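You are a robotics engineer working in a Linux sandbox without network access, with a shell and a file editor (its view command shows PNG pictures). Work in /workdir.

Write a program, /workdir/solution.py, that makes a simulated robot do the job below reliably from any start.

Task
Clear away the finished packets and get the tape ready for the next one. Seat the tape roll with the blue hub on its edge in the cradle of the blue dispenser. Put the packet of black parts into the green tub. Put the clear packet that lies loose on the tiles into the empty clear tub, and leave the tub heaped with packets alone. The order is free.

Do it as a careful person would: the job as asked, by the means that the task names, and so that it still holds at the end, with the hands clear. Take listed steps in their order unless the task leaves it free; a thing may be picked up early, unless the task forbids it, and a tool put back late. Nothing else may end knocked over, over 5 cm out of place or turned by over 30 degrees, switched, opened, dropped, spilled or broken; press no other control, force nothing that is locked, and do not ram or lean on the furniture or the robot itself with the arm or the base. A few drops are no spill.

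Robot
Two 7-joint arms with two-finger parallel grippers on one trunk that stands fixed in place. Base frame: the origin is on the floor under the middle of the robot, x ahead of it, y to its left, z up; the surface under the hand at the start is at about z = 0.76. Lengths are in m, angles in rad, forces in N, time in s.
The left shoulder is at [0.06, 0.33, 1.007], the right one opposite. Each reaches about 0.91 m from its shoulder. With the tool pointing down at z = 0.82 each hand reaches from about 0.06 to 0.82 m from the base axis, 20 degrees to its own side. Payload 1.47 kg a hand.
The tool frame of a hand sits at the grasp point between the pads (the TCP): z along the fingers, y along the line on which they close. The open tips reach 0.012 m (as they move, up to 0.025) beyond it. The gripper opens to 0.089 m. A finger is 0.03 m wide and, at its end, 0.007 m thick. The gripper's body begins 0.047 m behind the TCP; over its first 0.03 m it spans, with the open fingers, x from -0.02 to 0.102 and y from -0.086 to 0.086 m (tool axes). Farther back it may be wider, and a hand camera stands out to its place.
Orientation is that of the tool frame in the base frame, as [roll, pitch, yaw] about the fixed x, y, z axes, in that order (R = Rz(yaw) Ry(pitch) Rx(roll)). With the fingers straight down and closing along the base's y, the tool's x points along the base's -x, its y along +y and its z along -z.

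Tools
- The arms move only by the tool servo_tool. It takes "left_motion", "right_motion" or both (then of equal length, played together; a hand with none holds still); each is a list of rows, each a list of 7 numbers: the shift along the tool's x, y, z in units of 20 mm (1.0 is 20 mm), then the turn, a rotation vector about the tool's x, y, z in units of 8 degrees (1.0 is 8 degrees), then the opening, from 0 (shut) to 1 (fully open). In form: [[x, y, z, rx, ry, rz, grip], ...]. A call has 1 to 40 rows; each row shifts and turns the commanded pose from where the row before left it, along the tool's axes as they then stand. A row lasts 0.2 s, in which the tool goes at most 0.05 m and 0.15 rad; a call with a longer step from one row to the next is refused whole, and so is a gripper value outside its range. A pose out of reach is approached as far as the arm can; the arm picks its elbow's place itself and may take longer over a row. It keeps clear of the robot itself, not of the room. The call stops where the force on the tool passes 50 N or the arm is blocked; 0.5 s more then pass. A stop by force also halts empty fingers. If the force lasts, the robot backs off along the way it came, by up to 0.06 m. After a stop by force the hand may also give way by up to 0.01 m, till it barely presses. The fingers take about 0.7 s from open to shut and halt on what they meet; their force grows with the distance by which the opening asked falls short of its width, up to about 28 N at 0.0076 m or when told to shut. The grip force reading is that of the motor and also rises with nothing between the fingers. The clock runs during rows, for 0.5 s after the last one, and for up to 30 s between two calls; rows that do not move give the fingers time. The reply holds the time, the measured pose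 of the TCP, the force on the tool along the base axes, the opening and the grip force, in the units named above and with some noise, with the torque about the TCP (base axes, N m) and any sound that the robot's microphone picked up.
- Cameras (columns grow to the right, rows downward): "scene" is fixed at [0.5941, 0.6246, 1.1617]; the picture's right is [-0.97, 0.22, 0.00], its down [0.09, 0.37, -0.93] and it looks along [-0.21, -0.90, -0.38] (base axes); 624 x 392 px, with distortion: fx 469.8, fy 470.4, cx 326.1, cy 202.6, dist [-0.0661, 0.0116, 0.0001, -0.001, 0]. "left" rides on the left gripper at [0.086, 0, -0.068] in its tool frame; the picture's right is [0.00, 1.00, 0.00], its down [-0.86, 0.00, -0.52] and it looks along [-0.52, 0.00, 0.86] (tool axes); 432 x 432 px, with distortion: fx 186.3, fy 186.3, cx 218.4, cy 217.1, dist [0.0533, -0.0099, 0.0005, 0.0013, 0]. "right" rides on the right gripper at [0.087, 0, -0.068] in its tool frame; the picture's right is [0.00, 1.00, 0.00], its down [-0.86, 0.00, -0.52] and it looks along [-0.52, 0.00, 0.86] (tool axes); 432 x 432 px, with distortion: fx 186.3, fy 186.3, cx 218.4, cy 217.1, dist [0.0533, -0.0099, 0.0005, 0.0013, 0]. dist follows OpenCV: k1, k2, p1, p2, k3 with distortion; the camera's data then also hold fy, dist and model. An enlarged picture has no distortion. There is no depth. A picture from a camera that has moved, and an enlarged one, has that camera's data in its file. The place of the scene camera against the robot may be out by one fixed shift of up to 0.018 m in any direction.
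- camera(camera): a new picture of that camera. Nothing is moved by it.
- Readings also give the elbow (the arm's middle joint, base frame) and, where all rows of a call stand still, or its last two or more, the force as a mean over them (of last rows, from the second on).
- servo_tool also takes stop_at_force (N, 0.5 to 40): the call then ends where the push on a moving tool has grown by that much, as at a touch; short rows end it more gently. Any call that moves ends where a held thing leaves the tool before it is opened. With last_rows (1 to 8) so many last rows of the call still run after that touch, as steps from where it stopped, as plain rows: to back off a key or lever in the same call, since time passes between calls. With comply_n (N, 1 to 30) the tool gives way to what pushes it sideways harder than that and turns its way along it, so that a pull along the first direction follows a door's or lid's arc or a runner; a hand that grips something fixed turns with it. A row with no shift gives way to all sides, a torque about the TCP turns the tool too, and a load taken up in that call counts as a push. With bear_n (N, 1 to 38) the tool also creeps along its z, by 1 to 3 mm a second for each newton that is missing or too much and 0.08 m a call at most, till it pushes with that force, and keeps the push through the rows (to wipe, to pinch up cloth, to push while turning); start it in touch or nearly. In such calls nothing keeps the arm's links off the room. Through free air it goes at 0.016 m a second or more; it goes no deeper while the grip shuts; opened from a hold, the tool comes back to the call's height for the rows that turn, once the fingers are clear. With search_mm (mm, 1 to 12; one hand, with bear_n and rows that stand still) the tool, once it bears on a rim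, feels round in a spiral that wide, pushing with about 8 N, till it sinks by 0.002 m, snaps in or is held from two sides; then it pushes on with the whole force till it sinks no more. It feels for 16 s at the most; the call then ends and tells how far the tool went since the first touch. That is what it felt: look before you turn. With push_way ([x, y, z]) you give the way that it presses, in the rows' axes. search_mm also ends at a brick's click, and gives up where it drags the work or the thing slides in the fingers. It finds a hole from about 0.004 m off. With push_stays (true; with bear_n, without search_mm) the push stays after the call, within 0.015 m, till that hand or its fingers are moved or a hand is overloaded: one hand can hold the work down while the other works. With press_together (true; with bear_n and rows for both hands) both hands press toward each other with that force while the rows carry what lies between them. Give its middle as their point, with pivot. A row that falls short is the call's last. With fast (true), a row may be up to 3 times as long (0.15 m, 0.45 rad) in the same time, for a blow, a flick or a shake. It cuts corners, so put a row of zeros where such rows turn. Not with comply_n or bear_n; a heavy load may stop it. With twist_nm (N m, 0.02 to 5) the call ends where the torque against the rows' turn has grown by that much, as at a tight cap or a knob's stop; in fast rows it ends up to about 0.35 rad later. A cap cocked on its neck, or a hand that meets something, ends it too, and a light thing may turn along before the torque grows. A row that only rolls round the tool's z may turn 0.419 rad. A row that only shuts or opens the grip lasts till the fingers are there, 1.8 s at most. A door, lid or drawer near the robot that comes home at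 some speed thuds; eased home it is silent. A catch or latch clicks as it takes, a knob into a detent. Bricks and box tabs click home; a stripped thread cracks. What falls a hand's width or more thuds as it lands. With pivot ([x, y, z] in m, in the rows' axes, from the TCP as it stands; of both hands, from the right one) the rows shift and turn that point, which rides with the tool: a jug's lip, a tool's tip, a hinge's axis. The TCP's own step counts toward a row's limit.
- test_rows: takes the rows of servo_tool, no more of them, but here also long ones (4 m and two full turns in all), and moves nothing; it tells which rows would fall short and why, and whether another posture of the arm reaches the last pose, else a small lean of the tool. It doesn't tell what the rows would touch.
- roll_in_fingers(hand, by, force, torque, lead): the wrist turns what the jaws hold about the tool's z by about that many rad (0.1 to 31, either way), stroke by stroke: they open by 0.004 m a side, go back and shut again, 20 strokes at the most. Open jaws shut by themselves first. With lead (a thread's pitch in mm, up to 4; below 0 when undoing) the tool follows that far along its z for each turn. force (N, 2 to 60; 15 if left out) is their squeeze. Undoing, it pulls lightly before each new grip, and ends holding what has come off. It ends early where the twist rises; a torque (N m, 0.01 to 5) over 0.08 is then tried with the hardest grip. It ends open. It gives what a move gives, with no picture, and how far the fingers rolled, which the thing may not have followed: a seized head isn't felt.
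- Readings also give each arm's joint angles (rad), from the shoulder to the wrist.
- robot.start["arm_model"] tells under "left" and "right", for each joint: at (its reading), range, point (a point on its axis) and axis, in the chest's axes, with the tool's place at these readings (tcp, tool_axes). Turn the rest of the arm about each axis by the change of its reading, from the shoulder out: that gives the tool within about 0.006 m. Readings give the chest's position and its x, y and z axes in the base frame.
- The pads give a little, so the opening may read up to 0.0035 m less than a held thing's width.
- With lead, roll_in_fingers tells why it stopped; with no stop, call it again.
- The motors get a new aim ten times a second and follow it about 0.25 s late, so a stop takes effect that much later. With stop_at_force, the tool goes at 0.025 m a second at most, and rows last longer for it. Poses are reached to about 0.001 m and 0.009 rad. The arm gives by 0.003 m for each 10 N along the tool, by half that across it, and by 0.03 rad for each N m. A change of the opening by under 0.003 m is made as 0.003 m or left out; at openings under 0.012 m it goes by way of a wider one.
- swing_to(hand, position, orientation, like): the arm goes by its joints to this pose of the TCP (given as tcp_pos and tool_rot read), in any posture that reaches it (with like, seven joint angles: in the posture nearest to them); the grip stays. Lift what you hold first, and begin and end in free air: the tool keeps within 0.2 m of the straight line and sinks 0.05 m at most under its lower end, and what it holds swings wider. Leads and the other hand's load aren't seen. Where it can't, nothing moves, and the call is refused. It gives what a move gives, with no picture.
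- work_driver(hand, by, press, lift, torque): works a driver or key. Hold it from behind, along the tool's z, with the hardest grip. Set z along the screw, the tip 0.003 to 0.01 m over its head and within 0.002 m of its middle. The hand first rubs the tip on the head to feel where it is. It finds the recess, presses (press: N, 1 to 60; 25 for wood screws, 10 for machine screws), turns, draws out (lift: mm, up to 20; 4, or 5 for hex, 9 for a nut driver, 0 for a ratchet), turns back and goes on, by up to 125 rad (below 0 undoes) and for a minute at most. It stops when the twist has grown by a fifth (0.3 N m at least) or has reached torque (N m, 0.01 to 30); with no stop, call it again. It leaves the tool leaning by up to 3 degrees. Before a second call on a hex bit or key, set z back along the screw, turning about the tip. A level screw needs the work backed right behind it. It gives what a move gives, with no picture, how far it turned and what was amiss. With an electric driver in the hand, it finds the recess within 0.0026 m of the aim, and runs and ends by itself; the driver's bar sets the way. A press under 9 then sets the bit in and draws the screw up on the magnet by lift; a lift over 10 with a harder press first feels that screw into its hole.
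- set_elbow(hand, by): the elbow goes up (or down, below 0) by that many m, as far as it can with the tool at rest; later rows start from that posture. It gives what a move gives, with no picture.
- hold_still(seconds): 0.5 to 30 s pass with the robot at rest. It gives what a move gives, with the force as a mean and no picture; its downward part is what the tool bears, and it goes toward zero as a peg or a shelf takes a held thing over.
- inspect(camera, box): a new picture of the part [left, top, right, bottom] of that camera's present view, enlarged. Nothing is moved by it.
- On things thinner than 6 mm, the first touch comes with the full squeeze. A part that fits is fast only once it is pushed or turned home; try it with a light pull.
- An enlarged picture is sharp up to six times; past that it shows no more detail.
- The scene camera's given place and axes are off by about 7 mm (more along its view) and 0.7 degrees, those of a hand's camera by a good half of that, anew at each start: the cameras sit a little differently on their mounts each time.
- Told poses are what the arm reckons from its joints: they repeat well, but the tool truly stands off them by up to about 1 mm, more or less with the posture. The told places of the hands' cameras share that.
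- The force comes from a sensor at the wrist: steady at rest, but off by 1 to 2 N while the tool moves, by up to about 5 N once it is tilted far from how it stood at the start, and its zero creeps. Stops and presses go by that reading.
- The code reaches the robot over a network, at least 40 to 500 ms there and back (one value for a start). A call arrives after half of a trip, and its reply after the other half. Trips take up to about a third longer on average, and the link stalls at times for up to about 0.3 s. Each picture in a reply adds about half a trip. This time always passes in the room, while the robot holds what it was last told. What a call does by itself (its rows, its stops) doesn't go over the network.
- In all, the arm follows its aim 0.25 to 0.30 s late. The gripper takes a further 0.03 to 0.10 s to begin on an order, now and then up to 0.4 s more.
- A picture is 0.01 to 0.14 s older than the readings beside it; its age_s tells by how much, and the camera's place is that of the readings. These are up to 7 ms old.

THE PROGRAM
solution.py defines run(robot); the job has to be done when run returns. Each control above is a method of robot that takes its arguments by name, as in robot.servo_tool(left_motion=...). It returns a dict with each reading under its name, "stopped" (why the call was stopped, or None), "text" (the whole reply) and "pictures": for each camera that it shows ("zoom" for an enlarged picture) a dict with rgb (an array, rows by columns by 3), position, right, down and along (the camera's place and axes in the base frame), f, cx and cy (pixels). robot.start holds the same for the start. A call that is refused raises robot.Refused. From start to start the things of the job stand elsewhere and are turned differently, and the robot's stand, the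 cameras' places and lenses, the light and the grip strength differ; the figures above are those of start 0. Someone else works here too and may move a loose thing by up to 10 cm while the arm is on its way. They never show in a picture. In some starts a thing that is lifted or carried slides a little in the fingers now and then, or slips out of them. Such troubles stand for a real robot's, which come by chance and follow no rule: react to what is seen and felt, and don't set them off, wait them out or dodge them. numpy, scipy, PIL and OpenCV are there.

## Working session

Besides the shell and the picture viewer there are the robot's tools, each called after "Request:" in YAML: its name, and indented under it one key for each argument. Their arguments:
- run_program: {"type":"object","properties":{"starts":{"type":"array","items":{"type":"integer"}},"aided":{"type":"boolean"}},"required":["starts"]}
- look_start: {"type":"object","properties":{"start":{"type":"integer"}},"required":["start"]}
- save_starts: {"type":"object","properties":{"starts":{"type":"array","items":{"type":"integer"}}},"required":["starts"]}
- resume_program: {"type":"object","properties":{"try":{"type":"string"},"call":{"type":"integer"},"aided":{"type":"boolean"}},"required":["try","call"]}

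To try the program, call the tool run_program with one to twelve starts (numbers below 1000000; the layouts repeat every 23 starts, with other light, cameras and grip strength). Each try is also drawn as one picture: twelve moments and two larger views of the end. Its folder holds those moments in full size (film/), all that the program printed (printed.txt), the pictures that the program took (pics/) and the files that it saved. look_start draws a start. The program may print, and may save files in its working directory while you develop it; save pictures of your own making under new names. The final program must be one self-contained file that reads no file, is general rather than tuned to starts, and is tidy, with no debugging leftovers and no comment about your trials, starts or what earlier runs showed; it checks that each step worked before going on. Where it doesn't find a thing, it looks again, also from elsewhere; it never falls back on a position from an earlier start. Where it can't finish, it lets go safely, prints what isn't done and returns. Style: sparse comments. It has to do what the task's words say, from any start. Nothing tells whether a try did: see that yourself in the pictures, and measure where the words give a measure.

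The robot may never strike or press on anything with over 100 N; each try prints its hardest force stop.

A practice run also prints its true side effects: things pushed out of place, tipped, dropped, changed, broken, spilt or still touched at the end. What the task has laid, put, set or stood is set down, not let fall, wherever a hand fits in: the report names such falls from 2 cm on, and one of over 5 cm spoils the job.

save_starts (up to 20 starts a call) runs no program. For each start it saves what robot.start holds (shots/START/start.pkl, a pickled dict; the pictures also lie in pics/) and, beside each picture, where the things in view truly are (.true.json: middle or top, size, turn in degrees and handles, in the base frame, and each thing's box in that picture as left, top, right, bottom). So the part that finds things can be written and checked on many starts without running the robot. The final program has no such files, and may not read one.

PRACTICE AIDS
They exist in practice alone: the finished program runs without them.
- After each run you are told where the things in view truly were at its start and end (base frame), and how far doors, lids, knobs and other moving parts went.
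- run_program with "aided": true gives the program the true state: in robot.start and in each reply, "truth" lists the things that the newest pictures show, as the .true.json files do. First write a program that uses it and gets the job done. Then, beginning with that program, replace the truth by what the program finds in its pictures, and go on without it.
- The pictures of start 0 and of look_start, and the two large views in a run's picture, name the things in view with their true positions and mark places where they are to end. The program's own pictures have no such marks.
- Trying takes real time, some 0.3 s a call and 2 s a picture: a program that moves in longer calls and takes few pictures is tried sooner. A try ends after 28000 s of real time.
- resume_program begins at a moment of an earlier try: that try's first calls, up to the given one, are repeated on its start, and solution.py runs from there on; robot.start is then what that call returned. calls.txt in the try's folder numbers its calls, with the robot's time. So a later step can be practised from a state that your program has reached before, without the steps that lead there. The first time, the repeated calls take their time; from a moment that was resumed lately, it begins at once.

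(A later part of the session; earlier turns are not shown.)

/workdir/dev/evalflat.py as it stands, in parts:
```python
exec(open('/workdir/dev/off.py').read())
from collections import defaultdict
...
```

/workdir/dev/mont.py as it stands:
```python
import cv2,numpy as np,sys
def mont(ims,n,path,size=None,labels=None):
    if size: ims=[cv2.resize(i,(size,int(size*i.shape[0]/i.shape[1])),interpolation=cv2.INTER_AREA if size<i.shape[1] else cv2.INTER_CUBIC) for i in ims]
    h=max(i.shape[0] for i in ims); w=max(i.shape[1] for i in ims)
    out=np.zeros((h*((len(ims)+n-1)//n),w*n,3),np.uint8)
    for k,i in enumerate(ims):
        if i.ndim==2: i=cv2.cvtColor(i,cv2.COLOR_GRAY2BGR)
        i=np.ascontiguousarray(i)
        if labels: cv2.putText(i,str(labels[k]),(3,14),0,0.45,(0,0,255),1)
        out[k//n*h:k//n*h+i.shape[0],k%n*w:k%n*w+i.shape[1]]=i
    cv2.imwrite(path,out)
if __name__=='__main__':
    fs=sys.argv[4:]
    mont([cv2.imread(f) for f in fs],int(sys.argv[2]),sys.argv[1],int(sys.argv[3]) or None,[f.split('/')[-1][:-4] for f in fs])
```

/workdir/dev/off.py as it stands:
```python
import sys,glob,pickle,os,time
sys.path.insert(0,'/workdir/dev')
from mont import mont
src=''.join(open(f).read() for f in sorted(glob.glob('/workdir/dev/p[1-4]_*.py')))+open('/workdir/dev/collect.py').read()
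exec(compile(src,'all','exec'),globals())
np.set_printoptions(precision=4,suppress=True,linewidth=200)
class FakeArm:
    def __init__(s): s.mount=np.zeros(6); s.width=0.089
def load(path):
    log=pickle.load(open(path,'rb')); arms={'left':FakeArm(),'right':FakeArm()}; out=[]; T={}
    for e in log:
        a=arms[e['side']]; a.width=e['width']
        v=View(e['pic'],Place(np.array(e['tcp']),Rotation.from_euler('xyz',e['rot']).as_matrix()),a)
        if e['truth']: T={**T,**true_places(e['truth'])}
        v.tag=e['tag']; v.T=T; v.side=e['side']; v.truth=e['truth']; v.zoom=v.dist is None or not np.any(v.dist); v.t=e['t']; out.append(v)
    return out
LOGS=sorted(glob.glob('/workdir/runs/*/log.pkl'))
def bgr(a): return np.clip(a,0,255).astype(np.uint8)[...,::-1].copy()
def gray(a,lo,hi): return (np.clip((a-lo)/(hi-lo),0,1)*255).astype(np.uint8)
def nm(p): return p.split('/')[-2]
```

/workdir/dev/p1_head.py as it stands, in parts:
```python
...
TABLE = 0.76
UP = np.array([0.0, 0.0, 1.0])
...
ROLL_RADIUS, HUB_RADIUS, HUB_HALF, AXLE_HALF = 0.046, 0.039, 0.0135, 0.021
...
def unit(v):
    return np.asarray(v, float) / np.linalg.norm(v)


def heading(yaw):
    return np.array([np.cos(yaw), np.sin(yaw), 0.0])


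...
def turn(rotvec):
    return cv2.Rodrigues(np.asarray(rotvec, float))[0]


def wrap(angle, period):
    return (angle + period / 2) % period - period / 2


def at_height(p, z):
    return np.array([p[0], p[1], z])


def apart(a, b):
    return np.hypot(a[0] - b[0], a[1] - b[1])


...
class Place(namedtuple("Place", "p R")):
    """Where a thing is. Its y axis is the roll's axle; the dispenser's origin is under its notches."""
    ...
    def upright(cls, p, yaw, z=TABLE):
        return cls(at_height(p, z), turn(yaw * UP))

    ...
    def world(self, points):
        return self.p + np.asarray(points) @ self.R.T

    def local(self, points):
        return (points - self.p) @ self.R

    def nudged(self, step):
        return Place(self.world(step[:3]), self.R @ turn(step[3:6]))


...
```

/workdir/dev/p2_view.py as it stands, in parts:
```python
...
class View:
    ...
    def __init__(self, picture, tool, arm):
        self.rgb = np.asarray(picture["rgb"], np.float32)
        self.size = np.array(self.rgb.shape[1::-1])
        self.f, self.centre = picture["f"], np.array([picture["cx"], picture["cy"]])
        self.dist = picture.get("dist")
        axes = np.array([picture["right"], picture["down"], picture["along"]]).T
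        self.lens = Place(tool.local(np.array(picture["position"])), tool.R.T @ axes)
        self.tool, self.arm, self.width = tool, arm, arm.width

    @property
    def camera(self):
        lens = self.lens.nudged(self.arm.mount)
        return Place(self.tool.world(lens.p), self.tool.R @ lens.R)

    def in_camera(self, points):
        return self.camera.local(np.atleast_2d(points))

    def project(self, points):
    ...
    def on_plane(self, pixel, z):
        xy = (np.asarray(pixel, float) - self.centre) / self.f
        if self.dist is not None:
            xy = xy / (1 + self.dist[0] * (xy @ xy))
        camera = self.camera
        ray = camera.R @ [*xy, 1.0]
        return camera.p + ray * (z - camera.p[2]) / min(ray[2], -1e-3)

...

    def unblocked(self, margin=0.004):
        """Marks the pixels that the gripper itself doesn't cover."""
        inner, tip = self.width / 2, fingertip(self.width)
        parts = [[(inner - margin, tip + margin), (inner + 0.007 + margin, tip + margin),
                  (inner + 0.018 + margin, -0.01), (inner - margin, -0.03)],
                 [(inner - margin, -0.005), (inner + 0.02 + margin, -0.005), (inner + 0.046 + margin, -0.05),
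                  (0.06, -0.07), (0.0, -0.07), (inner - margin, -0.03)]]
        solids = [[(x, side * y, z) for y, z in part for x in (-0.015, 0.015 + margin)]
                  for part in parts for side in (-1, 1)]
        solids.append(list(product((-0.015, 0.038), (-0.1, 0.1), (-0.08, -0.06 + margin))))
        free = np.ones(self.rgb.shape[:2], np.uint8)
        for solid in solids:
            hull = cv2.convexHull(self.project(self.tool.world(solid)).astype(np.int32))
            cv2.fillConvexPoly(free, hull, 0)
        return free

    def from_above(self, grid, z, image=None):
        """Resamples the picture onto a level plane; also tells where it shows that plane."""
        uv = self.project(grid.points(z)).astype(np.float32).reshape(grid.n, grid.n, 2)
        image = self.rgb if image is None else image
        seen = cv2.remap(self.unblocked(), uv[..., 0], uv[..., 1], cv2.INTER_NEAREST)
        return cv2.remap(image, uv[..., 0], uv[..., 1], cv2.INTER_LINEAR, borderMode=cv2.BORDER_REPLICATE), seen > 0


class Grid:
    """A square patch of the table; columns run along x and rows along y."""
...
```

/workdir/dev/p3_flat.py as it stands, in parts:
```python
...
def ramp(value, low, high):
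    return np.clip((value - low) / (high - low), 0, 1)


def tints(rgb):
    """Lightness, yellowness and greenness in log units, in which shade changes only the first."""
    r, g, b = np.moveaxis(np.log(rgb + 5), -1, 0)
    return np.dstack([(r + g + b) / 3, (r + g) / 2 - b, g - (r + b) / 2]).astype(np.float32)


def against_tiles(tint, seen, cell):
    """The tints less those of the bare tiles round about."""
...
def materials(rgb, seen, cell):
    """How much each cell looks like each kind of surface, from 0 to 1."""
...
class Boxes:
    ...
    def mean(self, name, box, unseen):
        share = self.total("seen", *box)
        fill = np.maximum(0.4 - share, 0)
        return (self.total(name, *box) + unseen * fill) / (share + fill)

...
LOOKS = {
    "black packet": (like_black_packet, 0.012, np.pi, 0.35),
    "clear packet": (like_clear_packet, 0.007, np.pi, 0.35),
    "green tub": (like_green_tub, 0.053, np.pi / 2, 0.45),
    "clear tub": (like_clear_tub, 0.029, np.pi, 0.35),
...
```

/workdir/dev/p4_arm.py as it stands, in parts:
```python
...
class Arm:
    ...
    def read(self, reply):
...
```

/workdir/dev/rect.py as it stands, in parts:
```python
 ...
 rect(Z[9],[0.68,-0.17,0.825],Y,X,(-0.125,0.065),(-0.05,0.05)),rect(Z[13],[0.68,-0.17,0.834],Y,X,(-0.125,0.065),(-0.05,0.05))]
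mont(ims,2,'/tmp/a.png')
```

```bash
cd /workdir; cat > /tmp/t.py <<'EOF'
exec(open('/workdir/dev/off.py').read())
ims=[]
for p in LOGS:
    V=load(p); out=[]
    for n,tag,z,pts in (('green tub','survey',0.813,[(0.071,0),(-0.071,0),(0,0.071),(0,-0.071),(0.03,0.03)]),('black packet','over black packet',0.772,[(0,0),(0.055,0.0),(-0.055,0.0)]),('clear packet','over clear packet',0.77,[(0,0)])):
        v=[v for v in V if v.tag==tag][0]; g=Grid(v.T[n].p,0.25,0.002); rgb,seen=v.from_above(g,z); t=against_tiles(tints(cv2.GaussianBlur(rgb,(0,0),1)),seen,g.cell)
        q=((v.T[n].world([(*a,0) for a in pts])[:,:2]-g.corner)/g.cell).astype(int)
        if n=='green tub':
            m=t[(t[...,2]>0.2)&seen]; out.append(('G',np.percentile(m,[5,50,95],axis=0).T.round(2).tolist()[1:]))
        else: out.append((n[:2],[np.median(t[y-4:y+5,x-4:x+5].reshape(-1,3),0).astype(float).round(2).tolist() for x,y in q[:2]]))
    print(nm(p)[9:],str(out).replace(' ',''))
for p in [LOGS[i] for i in (1,8)]:
    V=load(p)
    for v in [v for v in V if v.tag=='survey']:
        g=Grid([0.58,0.0],0.36,0.003); rgb,seen=v.from_above(g,0.79); m=materials(rgb,seen,g.cell)
        ims+=[bgr(rgb*seen[...,None])]+[gray(m[k]*seen,0,1) for k in('green','smoky','film','amber','clear')]
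mont(ims,6,'/tmp/a.png')
EOF
python3 /tmp/t.py
```

```text
3 [('G',[[0.08,0.11,0.17],[0.34,0.5,0.76]]),('bl',[[-1.21,-0.02,0.03],[-0.22,-0.01,0.02]]),('cl',[[-0.63,0.11,0.06]])]
0 [('G',[[0.05,0.08,0.12],[0.32,0.42,0.66]]),('bl',[[-1.02,-0.04,0.02],[-0.37,-0.01,0.02]]),('cl',[[-0.36,0.1,0.04]])]
1 [('G',[[0.08,0.11,0.16],[0.36,0.48,0.74]]),('bl',[[-1.18,-0.01,0.04],[-0.63,-0.0,0.04]]),('cl',[[-0.6,0.11,0.07]])]
10 [('G',[[0.06,0.08,0.13],[0.34,0.48,0.72]]),('bl',[[-0.95,-0.05,0.04],[-0.46,-0.02,0.03]]),('cl',[[-0.31,0.08,0.03]])]
12 [('G',[[0.04,0.07,0.13],[0.3,0.4,0.54]]),('bl',[[-1.01,-0.05,0.03],[-0.36,-0.0,0.01]]),('cl',[[-0.56,0.07,0.04]])]
13 [('G',[[0.06,0.09,0.12],[0.32,0.45,0.67]]),('bl',[[-1.2,-0.04,0.04],[-0.35,-0.01,0.02]]),('cl',[[-0.5,0.07,0.06]])]
14 [('G',[[0.03,0.07,0.17],[0.33,0.44,0.68]]),('bl',[[-1.01,-0.05,0.02],[-0.4,-0.03,0.03]]),('cl',[[-0.44,0.07,0.03]])]
5 [('G',[[0.07,0.11,0.14],[0.37,0.52,0.78]]),('bl',[[-1.13,-0.03,0.03],[-0.5,-0.02,0.02]]),('cl',[[-0.65,0.11,0.05]])]
6 [('G',[[0.03,0.08,0.13],[0.34,0.48,0.71]]),('bl',[[-1.2,-0.05,0.02],[-0.23,-0.02,0.01]]),('cl',[[-0.44,0.06,0.04]])]
7 [('G',[[0.03,0.07,0.15],[0.33,0.44,0.65]]),('bl',[[-1.02,-0.04,0.03],[-0.27,-0.01,0.02]]),('cl',[[-0.47,0.13,0.04]])]
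8 [('G',[[0.05,0.07,0.1],[0.32,0.46,0.69]]),('bl',[[-1.03,-0.04,0.03],[-0.45,-0.02,0.03]]),('cl',[[-0.47,0.1,0.04]])]
```

View /tmp/a.png

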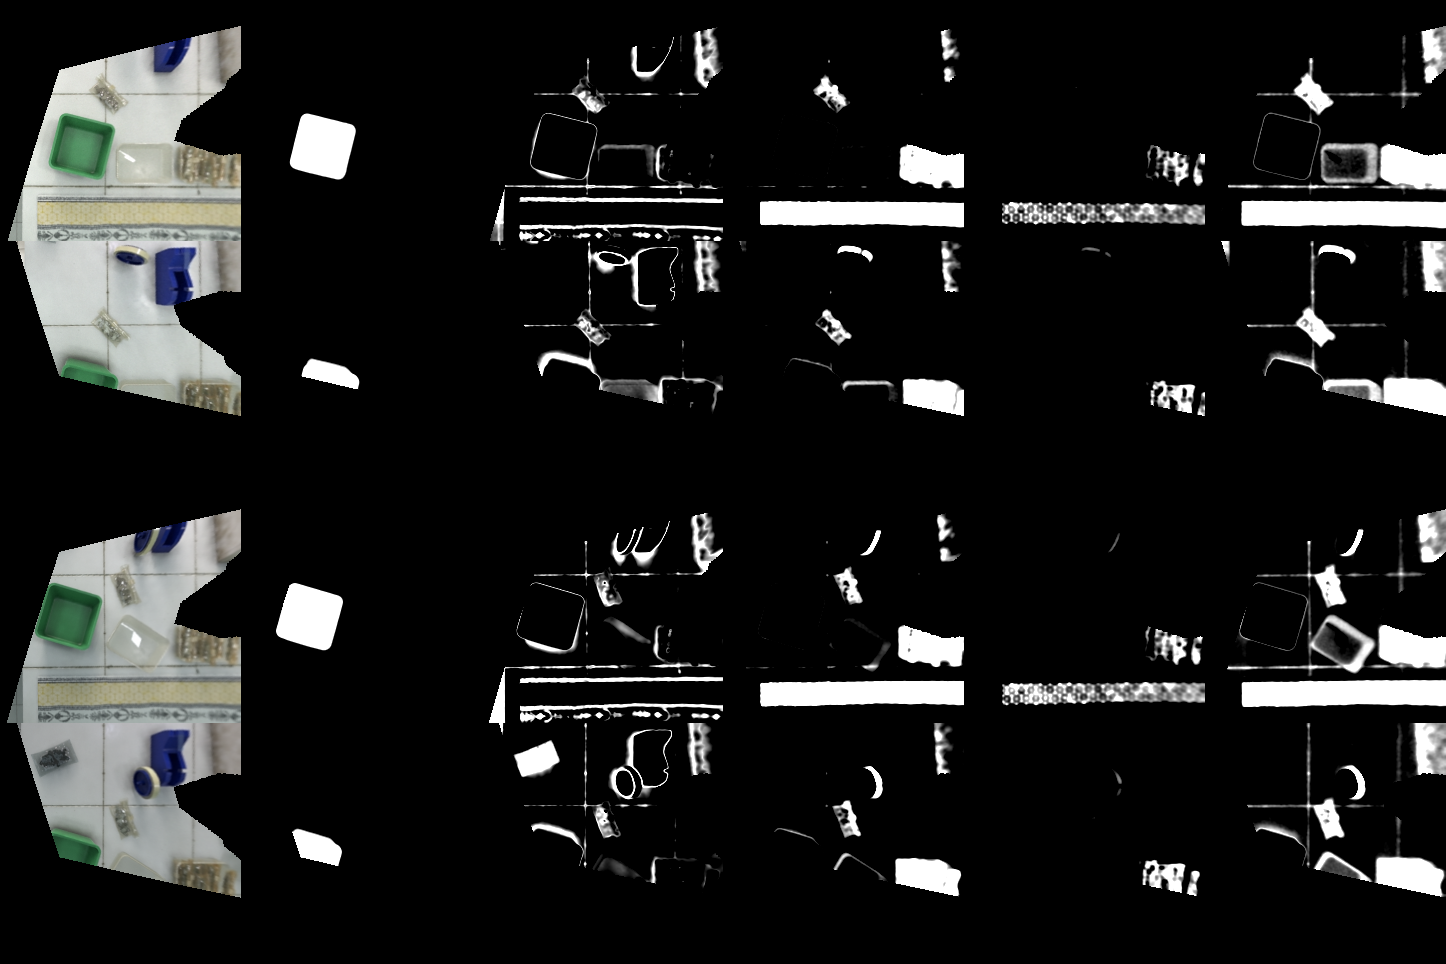

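```bash
cd /workdir; cat > dev/p3_solid.py <<'EOF'


# ---------------------------------------------------------------- measuring the roll and the dispenser

BLUE, NOTHING, TAPE = 0, 1, 2


class Slab:
    """An outline in a thing's x-z plane, drawn out along its y."""

    def __init__(self, outline, y0, y1, paint=BLUE):
        x, z = np.array(outline, float).T
        self.caps = np.array([np.c_[x, np.full(len(x), y), z] for y in (y0, y1)])
        self.middle, self.paint = (y0 + y1) / 2, paint
        self.convex = cv2.isContourConvex(np.c_[x, z].astype(np.float32) * 1000)

    def edge_points(self, spacing=0.003):
        ends = [(cap[k - 1], cap[k]) for cap in self.caps for k in range(len(cap))] + list(zip(*self.caps))
        rows = []
        for a, b in ends:
            count = int(np.linalg.norm(b - a) / spacing) + 1
            rows += [[*(a + (b - a) * (k + 0.5) / count), *unit(b - a)] for k in range(count)]
        return rows

    def draw(self, image, view, place, scale):
        uv = (view.project(place.world(self.caps.reshape(-1, 3))) + 0.5) * scale - 0.5
        uv = np.round(uv * 16).astype(np.int32)
        if self.convex:
            faces = [cv2.convexHull(uv)]
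        else:
            a, b = np.split(uv, 2)
            faces = [a, b, *np.stack([a, b, np.roll(b, 1, 0), np.roll(a, 1, 0)], 1)]
        for face in faces:
            cv2.fillPoly(image, [face], self.paint, shift=4)


def disc(radius, y0, y1, paint=BLUE, corners=64):
    angles = np.linspace(0, 2 * np.pi, corners, endpoint=False)
    return Slab(radius * np.c_[np.cos(angles), np.sin(angles)], y0, y1, paint)


WALL = np.array([(-113, 0), (-118, 50), (-114, 71), (-96, 71), (-66, 52), (-58, 50), (-50, 51), (-17, 62),
                 (-4.5, 64.8), (-4.5, 54.5), (4.5, 54.5), (4.5, 64.8), (13, 64.5), (30, 59), (49, 36), (52, 0)]) / 1000
BODY = np.array([(-113, 0), (-118, 50), (-117, 75), (-100, 75), (-96, 69), (-66, 50), (-46, 48), (-44, 10),
                 (46, 10), (47, 25), (50, 25), (51, 0)]) / 1000
TAPE_HALF, AXLE_RADIUS, WALL_IN, WALL_OUT = 0.008, 0.0035, 0.0145, 0.028
MODELS = {
    "dispenser": [Slab(WALL, -WALL_OUT, -WALL_IN), Slab(BODY, -WALL_IN, WALL_IN), Slab(WALL, WALL_IN, WALL_OUT)],
    "roll": [disc(AXLE_RADIUS, -AXLE_HALF, -HUB_HALF, corners=16), disc(HUB_RADIUS, -HUB_HALF, -TAPE_HALF),
             disc(ROLL_RADIUS, -TAPE_HALF, TAPE_HALF, TAPE),
             disc(HUB_RADIUS, TAPE_HALF, HUB_HALF), disc(AXLE_RADIUS, HUB_HALF, AXLE_HALF, corners=16)],
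}
EDGES = {name: np.array([row for slab in slabs for row in slab.edge_points()]) for name, slabs in MODELS.items()}
# How far a fit may take each of a thing's three shifts and three turns from the guess.
PLAY = {"dispenser": [0.02, 0.02, 1e-6, 1e-6, 1e-6, 0.2], "roll": [0.02, 0.02, 0.02, 0.3, 1e-6, 0.3]}
MOUNT_PLAY = [0.004, 0.004, 0.004, 0.007, 0.007, 0.007]


def render(view, scene, scale=1):
    """The paint that each pixel should show."""
    image = np.full(view.size[::-1] * scale, NOTHING, np.uint8)
    eye = view.camera.p
    for name in sorted(scene):
        side = scene[name].local(eye)[1]
        for slab in sorted(MODELS[name], key=lambda s: -abs(s.middle - side)):
            slab.draw(image, view, scene[name], scale)
    if len(scene) == 2:
        eye_side, roll_side = scene["dispenser"].local(np.array([eye, scene["roll"].p]))[:, 1]
        for slab in MODELS["dispenser"][::2]:
            if (slab.middle - eye_side) * (slab.middle - roll_side) < 0:
                slab.draw(image, view, scene["dispenser"], scale)
    return image


def paints(view):
    """The paint that each pixel does show, graded from BLUE through NOTHING to TAPE."""
    if view.paints is None:
        light, yellow, green = np.moveaxis(tints(cv2.GaussianBlur(view.rgb, (0, 0), 0.7)), -1, 0)
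        yellow = yellow - view.arm.white
        view.paints = ramp(yellow, -0.5, -0.15) + ramp(yellow, 0.06, 0.2) * ramp(-green, -0.35, -0.25)
    return view.paints


def sample(image, uv, interpolation=cv2.INTER_LINEAR):
    uv = uv.astype(np.float32)
    return cv2.remap(image, uv[..., 0], uv[..., 1], interpolation, borderMode=cv2.BORDER_REPLICATE)


def match_outline(view, scene, name, reach):
    """Pairs points of a thing's outline with the edges found near them: points, normals, pixels, found."""
    place, edges = scene[name], EDGES[name]
    uv = view.project(place.world(edges[:, :3]))
    along = view.project(place.world(edges[:, :3] + 1e-4 * edges[:, 3:])) - uv
    normal = along[:, ::-1] * [1, -1] / (np.linalg.norm(along, axis=1, keepdims=True) + 1e-9)
    beside = uv[:, None] + normal[:, None] * np.array([-0.6, 0.6, -3, 3])[:, None]
    drawn = sample(render(view, scene, 4), (beside + 0.5) * 4 - 0.5, cv2.INTER_NEAREST).astype(int)
    rise = np.sign(drawn[:, 1] - drawn[:, 0])
    keep = (rise != 0) & (drawn[:, :2] == drawn[:, 2:]).all(1) & ((uv > 5) & (uv < view.size - 6)).all(1)
    keep &= sample(view.unblocked(), beside, cv2.INTER_NEAREST).all(1)
    if not keep.any():
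        return None
    uv, normal = uv[keep], normal[keep] * rise[keep, None]

    span = max(3, int(reach * view.f / view.in_camera(place.p)[0, 2]))
    offsets = np.arange(-span - 3, span + 4)
    profile = sample(paints(view), uv[:, None] + normal[:, None] * offsets[:, None])
    low, high = np.sort(drawn[keep, :2], axis=1).T[..., None]
    profile = (np.clip(profile, low, high) - low) / (high - low)
    step = (profile[:, 6:] + profile[:, 5:-1] + profile[:, 4:-2] - profile[:, 2:-4] - profile[:, 1:-5] - profile[:, :-6]) / 3
    pick = np.argmax(step * (1 - 0.3 * abs(offsets[3:-3]) / span), axis=1)
    found = step[np.arange(len(pick)), pick] > 0.35
    pixels = uv + normal * offsets[3:-3][pick, None]

    # The edge lies where the colours on its two sides are mixed half and half.
    for _ in range(2):
        colours = sample(view.rgb, pixels[:, None] + normal[:, None] * np.arange(-3, 4)[:, None])
        change = colours[:, -1:] - colours[:, :1]
        mixed = ((colours - colours[:, :1]) * change).sum(2) / ((change ** 2).sum(2) + 1)
        pixels = pixels + normal * (3.5 - np.clip(mixed, 0, 1).sum(1, keepdims=True))
    return edges[keep, :3], normal, pixels, found


def fit(name, views, scene, play=None, calibrate=False, reaches=(0.012, 0.008, 0.005, 0.003, 0.002, 0.001)):
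    """Draws a thing's outline onto its edges in the views; gives its place and the share that matches."""
    arm, guess = views[0].arm, scene[name]
    mount_before = arm.mount
    sigma = np.array([*(play or PLAY[name]), *(MOUNT_PLAY if calibrate else [])])
    x = np.r_[np.zeros(6), arm.mount][:len(sigma)] / sigma

    def placed(x):
        if calibrate:
            arm.mount = (x * sigma)[6:]
        return guess.nudged(x * sigma)

    def misses(x):
        place = placed(x)
        return np.concatenate([((view.project(place.world(points)) - pixels) * normal).sum(1)
                               * view.in_camera(guess.p)[0, 2] / view.f
                               for view, (points, normal, pixels, _) in matches])

    for reach in reaches:
        matches = [(view, match_outline(view, {**scene, name: placed(x)}, name, reach)) for view in views]
        matches = [pair for pair in matches if pair[1] is not None]
        if sum(len(match[0]) for _, match in matches) < 20:
            arm.mount = mount_before
            return guess, 0.0
        found = np.concatenate([match[3] for _, match in matches])
        for _ in range(4):
            miss = misses(x)
            J = np.array([misses(x + 0.01 * e) - miss for e in np.eye(len(x))]).T / 0.01
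            weight = found / (1 + (miss / (0.3 * reach)) ** 2) ** 2 / 0.001 ** 2
            x = x - np.linalg.solve((J.T * weight) @ J + np.eye(len(x)), (J.T * weight) @ miss + x)
    share = np.mean(found & (abs(misses(x)) < max(0.001, reaches[-1] / 2)))
    return placed(x), share


def overlap(name, views, scene, place):
    """How well a thing's picture, drawn at this place, covers the blue that nothing else explains."""
    hits, total = 0.0, 1.0
    for view, blue, free in views:
        drawn = (render(view, {name: place}) == BLUE) & free
        hits += 2 * blue[drawn].sum()
        total += blue.sum() + drawn.sum()
    return hits / total


def guesses(name, view, pixel):
    yaws = np.arange(0, 2 * np.pi, np.pi / 8)
    if name == "dispenser":
        middle = view.on_plane(pixel, TABLE + 0.035)
        return [Place.upright(middle + 0.033 * heading(yaw), yaw) for yaw in yaws]
    on_edge = [Place.upright(view.on_plane(pixel, TABLE + ROLL_RADIUS), yaw, TABLE + ROLL_RADIUS) for yaw in yaws[:8]]
    lying = at_height(view.on_plane(pixel, TABLE + 0.033), TABLE + AXLE_HALF)
    return on_edge + [Place(lying, turn(yaw * UP) @ turn([np.pi / 2 - 0.23, 0, 0])) for yaw in yaws[::2]]


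def climb(score, place):
    """Slides and turns a place on the table for as long as its score grows."""
    best = score(place)
    for step in (0.012, 0.006, 0.003):
        moves = [sign * step * np.array(m) for m in ((1, 0, 0), (0, 1, 0), (0, 0, 15)) for sign in (-1, 1)]
        for _ in range(6):
            tried = [Place(place.p + [x, y, 0], turn(yaw * UP) @ place.R) for x, y, yaw in moves]
            scores = [score(p) for p in tried]
            if max(scores) <= best:
                break
            best, place = max(scores), tried[int(np.argmax(scores))]
    return best, place


def search(name, view, scene, near, radius):
    """Rough places for the roll or the dispenser among the blue patches of a view, as (score, place)."""
    others = {key: place for key, place in scene.items() if key != name}
    taken = cv2.dilate((render(view, others) != NOTHING).astype(np.uint8), np.ones((5, 5), np.uint8))
    free = (view.unblocked() > 0) & (taken == 0)
    blue = np.maximum(1 - paints(view), 0) * free
    bridge = np.ones((int(0.025 * view.f / (view.camera.p[2] - TABLE)) | 1,) * 2, np.uint8)
    count, labels = cv2.connectedComponents(cv2.dilate((blue > 0.5).astype(np.uint8), bridge))
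    results = []
    for label in range(1, count):
        patch = blue * (labels == label)
        moments = cv2.moments(patch)
        pixel = np.array([moments["m10"], moments["m01"]]) / moments["m00"]
        middle = view.on_plane(pixel, TABLE + 0.04)
        area = moments["m00"] * (view.in_camera(middle)[0, 2] / view.f) ** 2
        if apart(middle, near) > radius or area < (0.006 if name == "dispenser" else 0.0003):
            continue

        def score(place):
            drawn = (render(view, {name: place}) == BLUE) & free
            return 2 * patch[drawn].sum() / (moments["m00"] + drawn.sum())

        results += [climb(score, place) for place in sorted(guesses(name, view, pixel), key=score)[-4:]]
    return sorted(results, key=lambda found: -found[0])
EOF
python3 - <<'EOF'
s=open('dev/p3_solid.py').read()
a=s.index('def overlap('); b=s.index('def guesses(')
open('dev/p3_solid.py','w').write(s[:a]+s[b:])
s=open('dev/p2_view.py').read()
s=s.replace("self.tool, self.arm, self.width = tool, arm, arm.width\n","self.tool, self.arm, self.width = tool, arm, arm.width\n        self.paints = None\n").replace("margin=0.004","margin=0.003")
open('dev/p2_view.py','w').write(s)
s=open('dev/off.py').read()
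s=s.replace("    return out\nLOGS","    for sd,a in arms.items():\n        v=[v for v in out if v.side==sd and not v.zoom][0]; t=tints(v.rgb)[:216]; a.white=np.median(t[t[...,0]>np.median(t[...,0])][:,1])\n    return out\nLOGS")
s+='''
def overlay(v,scene,gain=1.0):
    im=bgr(255*(v.rgb/255)**0.75); r=render(v,scene)
    e=cv2.morphologyEx(r,cv2.MORPH_GRADIENT,np.ones((2,2),np.uint8))>0; im[e]=(0,0,255); return im
'''
open('dev/off.py','w').write(s)
EOF
cat > dev/evalcal.py <<'EOF'
exec(open('/workdir/dev/off.py').read())
ims=[]
for p in LOGS:
    V=load(p); D=[v for v in V if v.tag=='dispenser']; T=D[0].T['dispenser']; t0=time.time()
    g=T.nudged(np.array([0.005,-0.004,0,0,0,0.05]))
    pl,sh=fit('dispenser',D,{'dispenser':g},calibrate=True)
    np.save(p[:-7]+'mount.npy',D[0].arm.mount)
    print(nm(p),'share %.2f'%sh,'err',(T.local(pl.p)*1000).round(1)[:2],'yaw %.2f'%np.degrees(wrap(pl.yaw-T.yaw,2*np.pi)),'mount',(D[0].arm.mount*1000).round(1),'white %.2f'%D[0].arm.white,'%.1fs'%(time.time()-t0))
    if len(ims)<4: ims+=[overlay(v,{'dispenser':pl}) for v in D]
mont(ims,4,'/tmp/a.png')
EOF
python3 dev/evalcal.py
```

```text
009_start3 share 0.70 err [ 0.9 -0.4] yaw -0.01 mount [ 1.2  0.6 -1.1 -3.1  2.2  1. ] white 0.00 0.2s
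010_start0 share 0.62 err [ 0.6 -0.2] yaw -0.35 mount [-2.5 -1.9 -2.9 -0.6 -5.5 -1.8] white -0.00 0.1s
010_start1 share 0.66 err [ 1.  -0.7] yaw -0.19 mount [-0.8 -1.  -2.9 -2.9  1.9  3.2] white 0.15 0.1s
010_start10 share 0.65 err [ 0.3 -0.6] yaw 0.15 mount [ 0.2 -2.3 -6.9 -4.4  3.8  2.1] white 0.03 0.1s
010_start12 share 0.65 err [ 0.5 -1. ] yaw -0.07 mount [-2.8 -0.8  7.8  0.  -4.5 -2. ] white 0.08 0.1s
010_start13 share 0.61 err [ 0.6 -0.2] yaw -0.33 mount [ 0.7  0.4 -4.2 -2.3 -0.  -0.3] white 0.05 0.1s
010_start14 share 0.70 err [ 1. -1.] yaw -0.48 mount [ 1.1  2.3 -3.2 -8.9  4.2  3.2] white 0.04 0.1s
010_start5 share 0.61 err [-0.7 -0.1] yaw -0.15 mount [-0.7  2.8  1.6 -2.9 -1.6 -1.8] white 0.04 0.1s
010_start6 share 0.44 err [0.1 1.2] yaw 0.14 mount [-0.8  5.3 -5.6 -5.   3.1  0.9] white -0.01 0.1s
010_start7 share 0.68 err [-0.  -0.7] yaw 0.14 mount [-0.2  1.8  9.2 -5.5 -1.2  1.5] white 0.11 0.1s
010_start8 share 0.65 err [0.6 0.9] yaw 0.36 mount [-0.4 -1.9 -1.1 -0.7  2.6  1. ] white -0.02 0.1s
```

View /tmp/a.png

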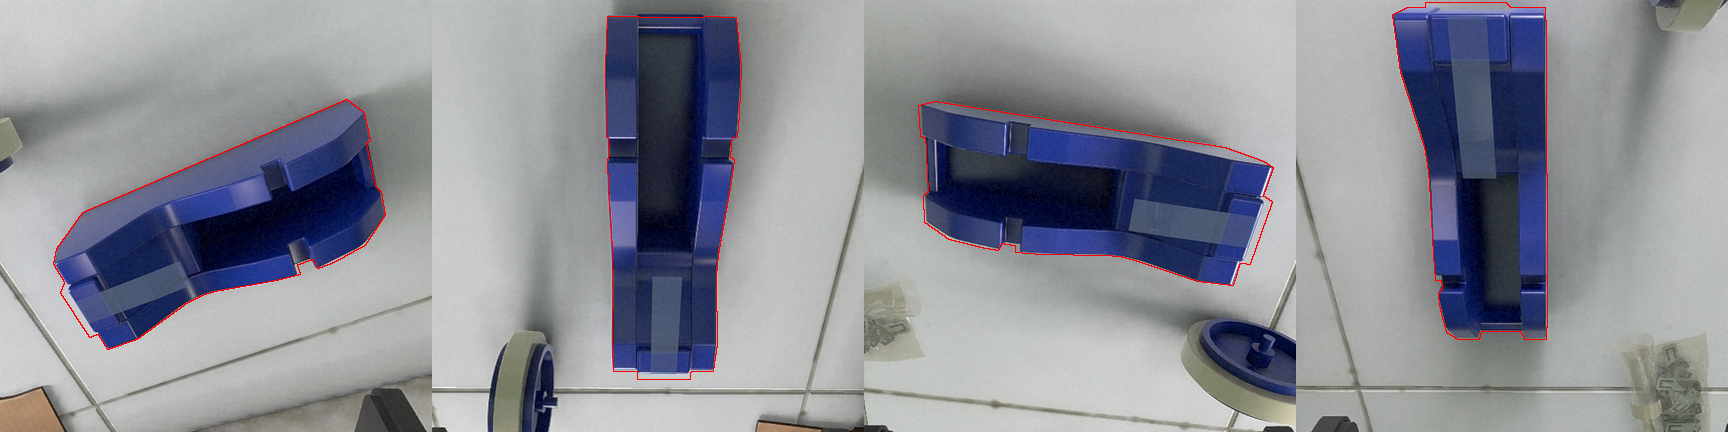

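```bash
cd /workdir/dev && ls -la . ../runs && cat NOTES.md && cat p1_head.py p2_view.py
```

```text
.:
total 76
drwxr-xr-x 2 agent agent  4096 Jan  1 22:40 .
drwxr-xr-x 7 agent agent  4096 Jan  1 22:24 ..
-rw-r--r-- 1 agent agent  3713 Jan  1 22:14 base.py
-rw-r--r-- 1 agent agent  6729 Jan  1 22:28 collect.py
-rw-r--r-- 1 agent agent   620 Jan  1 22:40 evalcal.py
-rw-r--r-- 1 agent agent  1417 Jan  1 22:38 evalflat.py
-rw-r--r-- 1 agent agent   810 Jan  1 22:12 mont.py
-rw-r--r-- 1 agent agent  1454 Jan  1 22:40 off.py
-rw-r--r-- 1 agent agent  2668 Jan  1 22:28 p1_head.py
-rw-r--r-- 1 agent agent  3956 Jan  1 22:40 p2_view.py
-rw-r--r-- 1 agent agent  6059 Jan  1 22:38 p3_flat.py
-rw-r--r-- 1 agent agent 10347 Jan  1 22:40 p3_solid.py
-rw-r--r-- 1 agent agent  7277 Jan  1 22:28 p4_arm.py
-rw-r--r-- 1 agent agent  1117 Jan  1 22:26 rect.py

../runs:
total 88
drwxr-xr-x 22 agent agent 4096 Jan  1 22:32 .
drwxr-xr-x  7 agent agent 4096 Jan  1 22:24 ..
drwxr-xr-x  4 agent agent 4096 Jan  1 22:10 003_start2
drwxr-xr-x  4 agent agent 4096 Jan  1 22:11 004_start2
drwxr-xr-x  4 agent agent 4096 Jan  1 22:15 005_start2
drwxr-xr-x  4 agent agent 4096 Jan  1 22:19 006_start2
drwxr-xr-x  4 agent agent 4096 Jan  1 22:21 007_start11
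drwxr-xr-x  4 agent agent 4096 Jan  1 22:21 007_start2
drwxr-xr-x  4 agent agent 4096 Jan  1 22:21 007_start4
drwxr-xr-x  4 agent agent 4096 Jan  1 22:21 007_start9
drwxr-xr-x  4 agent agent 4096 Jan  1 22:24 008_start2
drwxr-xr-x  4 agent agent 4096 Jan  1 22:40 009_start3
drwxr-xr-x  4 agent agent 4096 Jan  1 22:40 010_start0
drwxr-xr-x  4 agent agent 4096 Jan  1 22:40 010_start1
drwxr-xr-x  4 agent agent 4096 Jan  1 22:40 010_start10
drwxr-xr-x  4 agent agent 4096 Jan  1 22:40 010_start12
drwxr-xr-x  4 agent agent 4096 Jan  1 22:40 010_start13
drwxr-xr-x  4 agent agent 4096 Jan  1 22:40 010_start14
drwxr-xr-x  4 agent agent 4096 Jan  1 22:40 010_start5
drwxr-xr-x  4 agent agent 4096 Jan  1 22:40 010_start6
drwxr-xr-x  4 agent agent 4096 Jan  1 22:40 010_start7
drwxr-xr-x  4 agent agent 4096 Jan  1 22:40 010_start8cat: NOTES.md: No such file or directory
```

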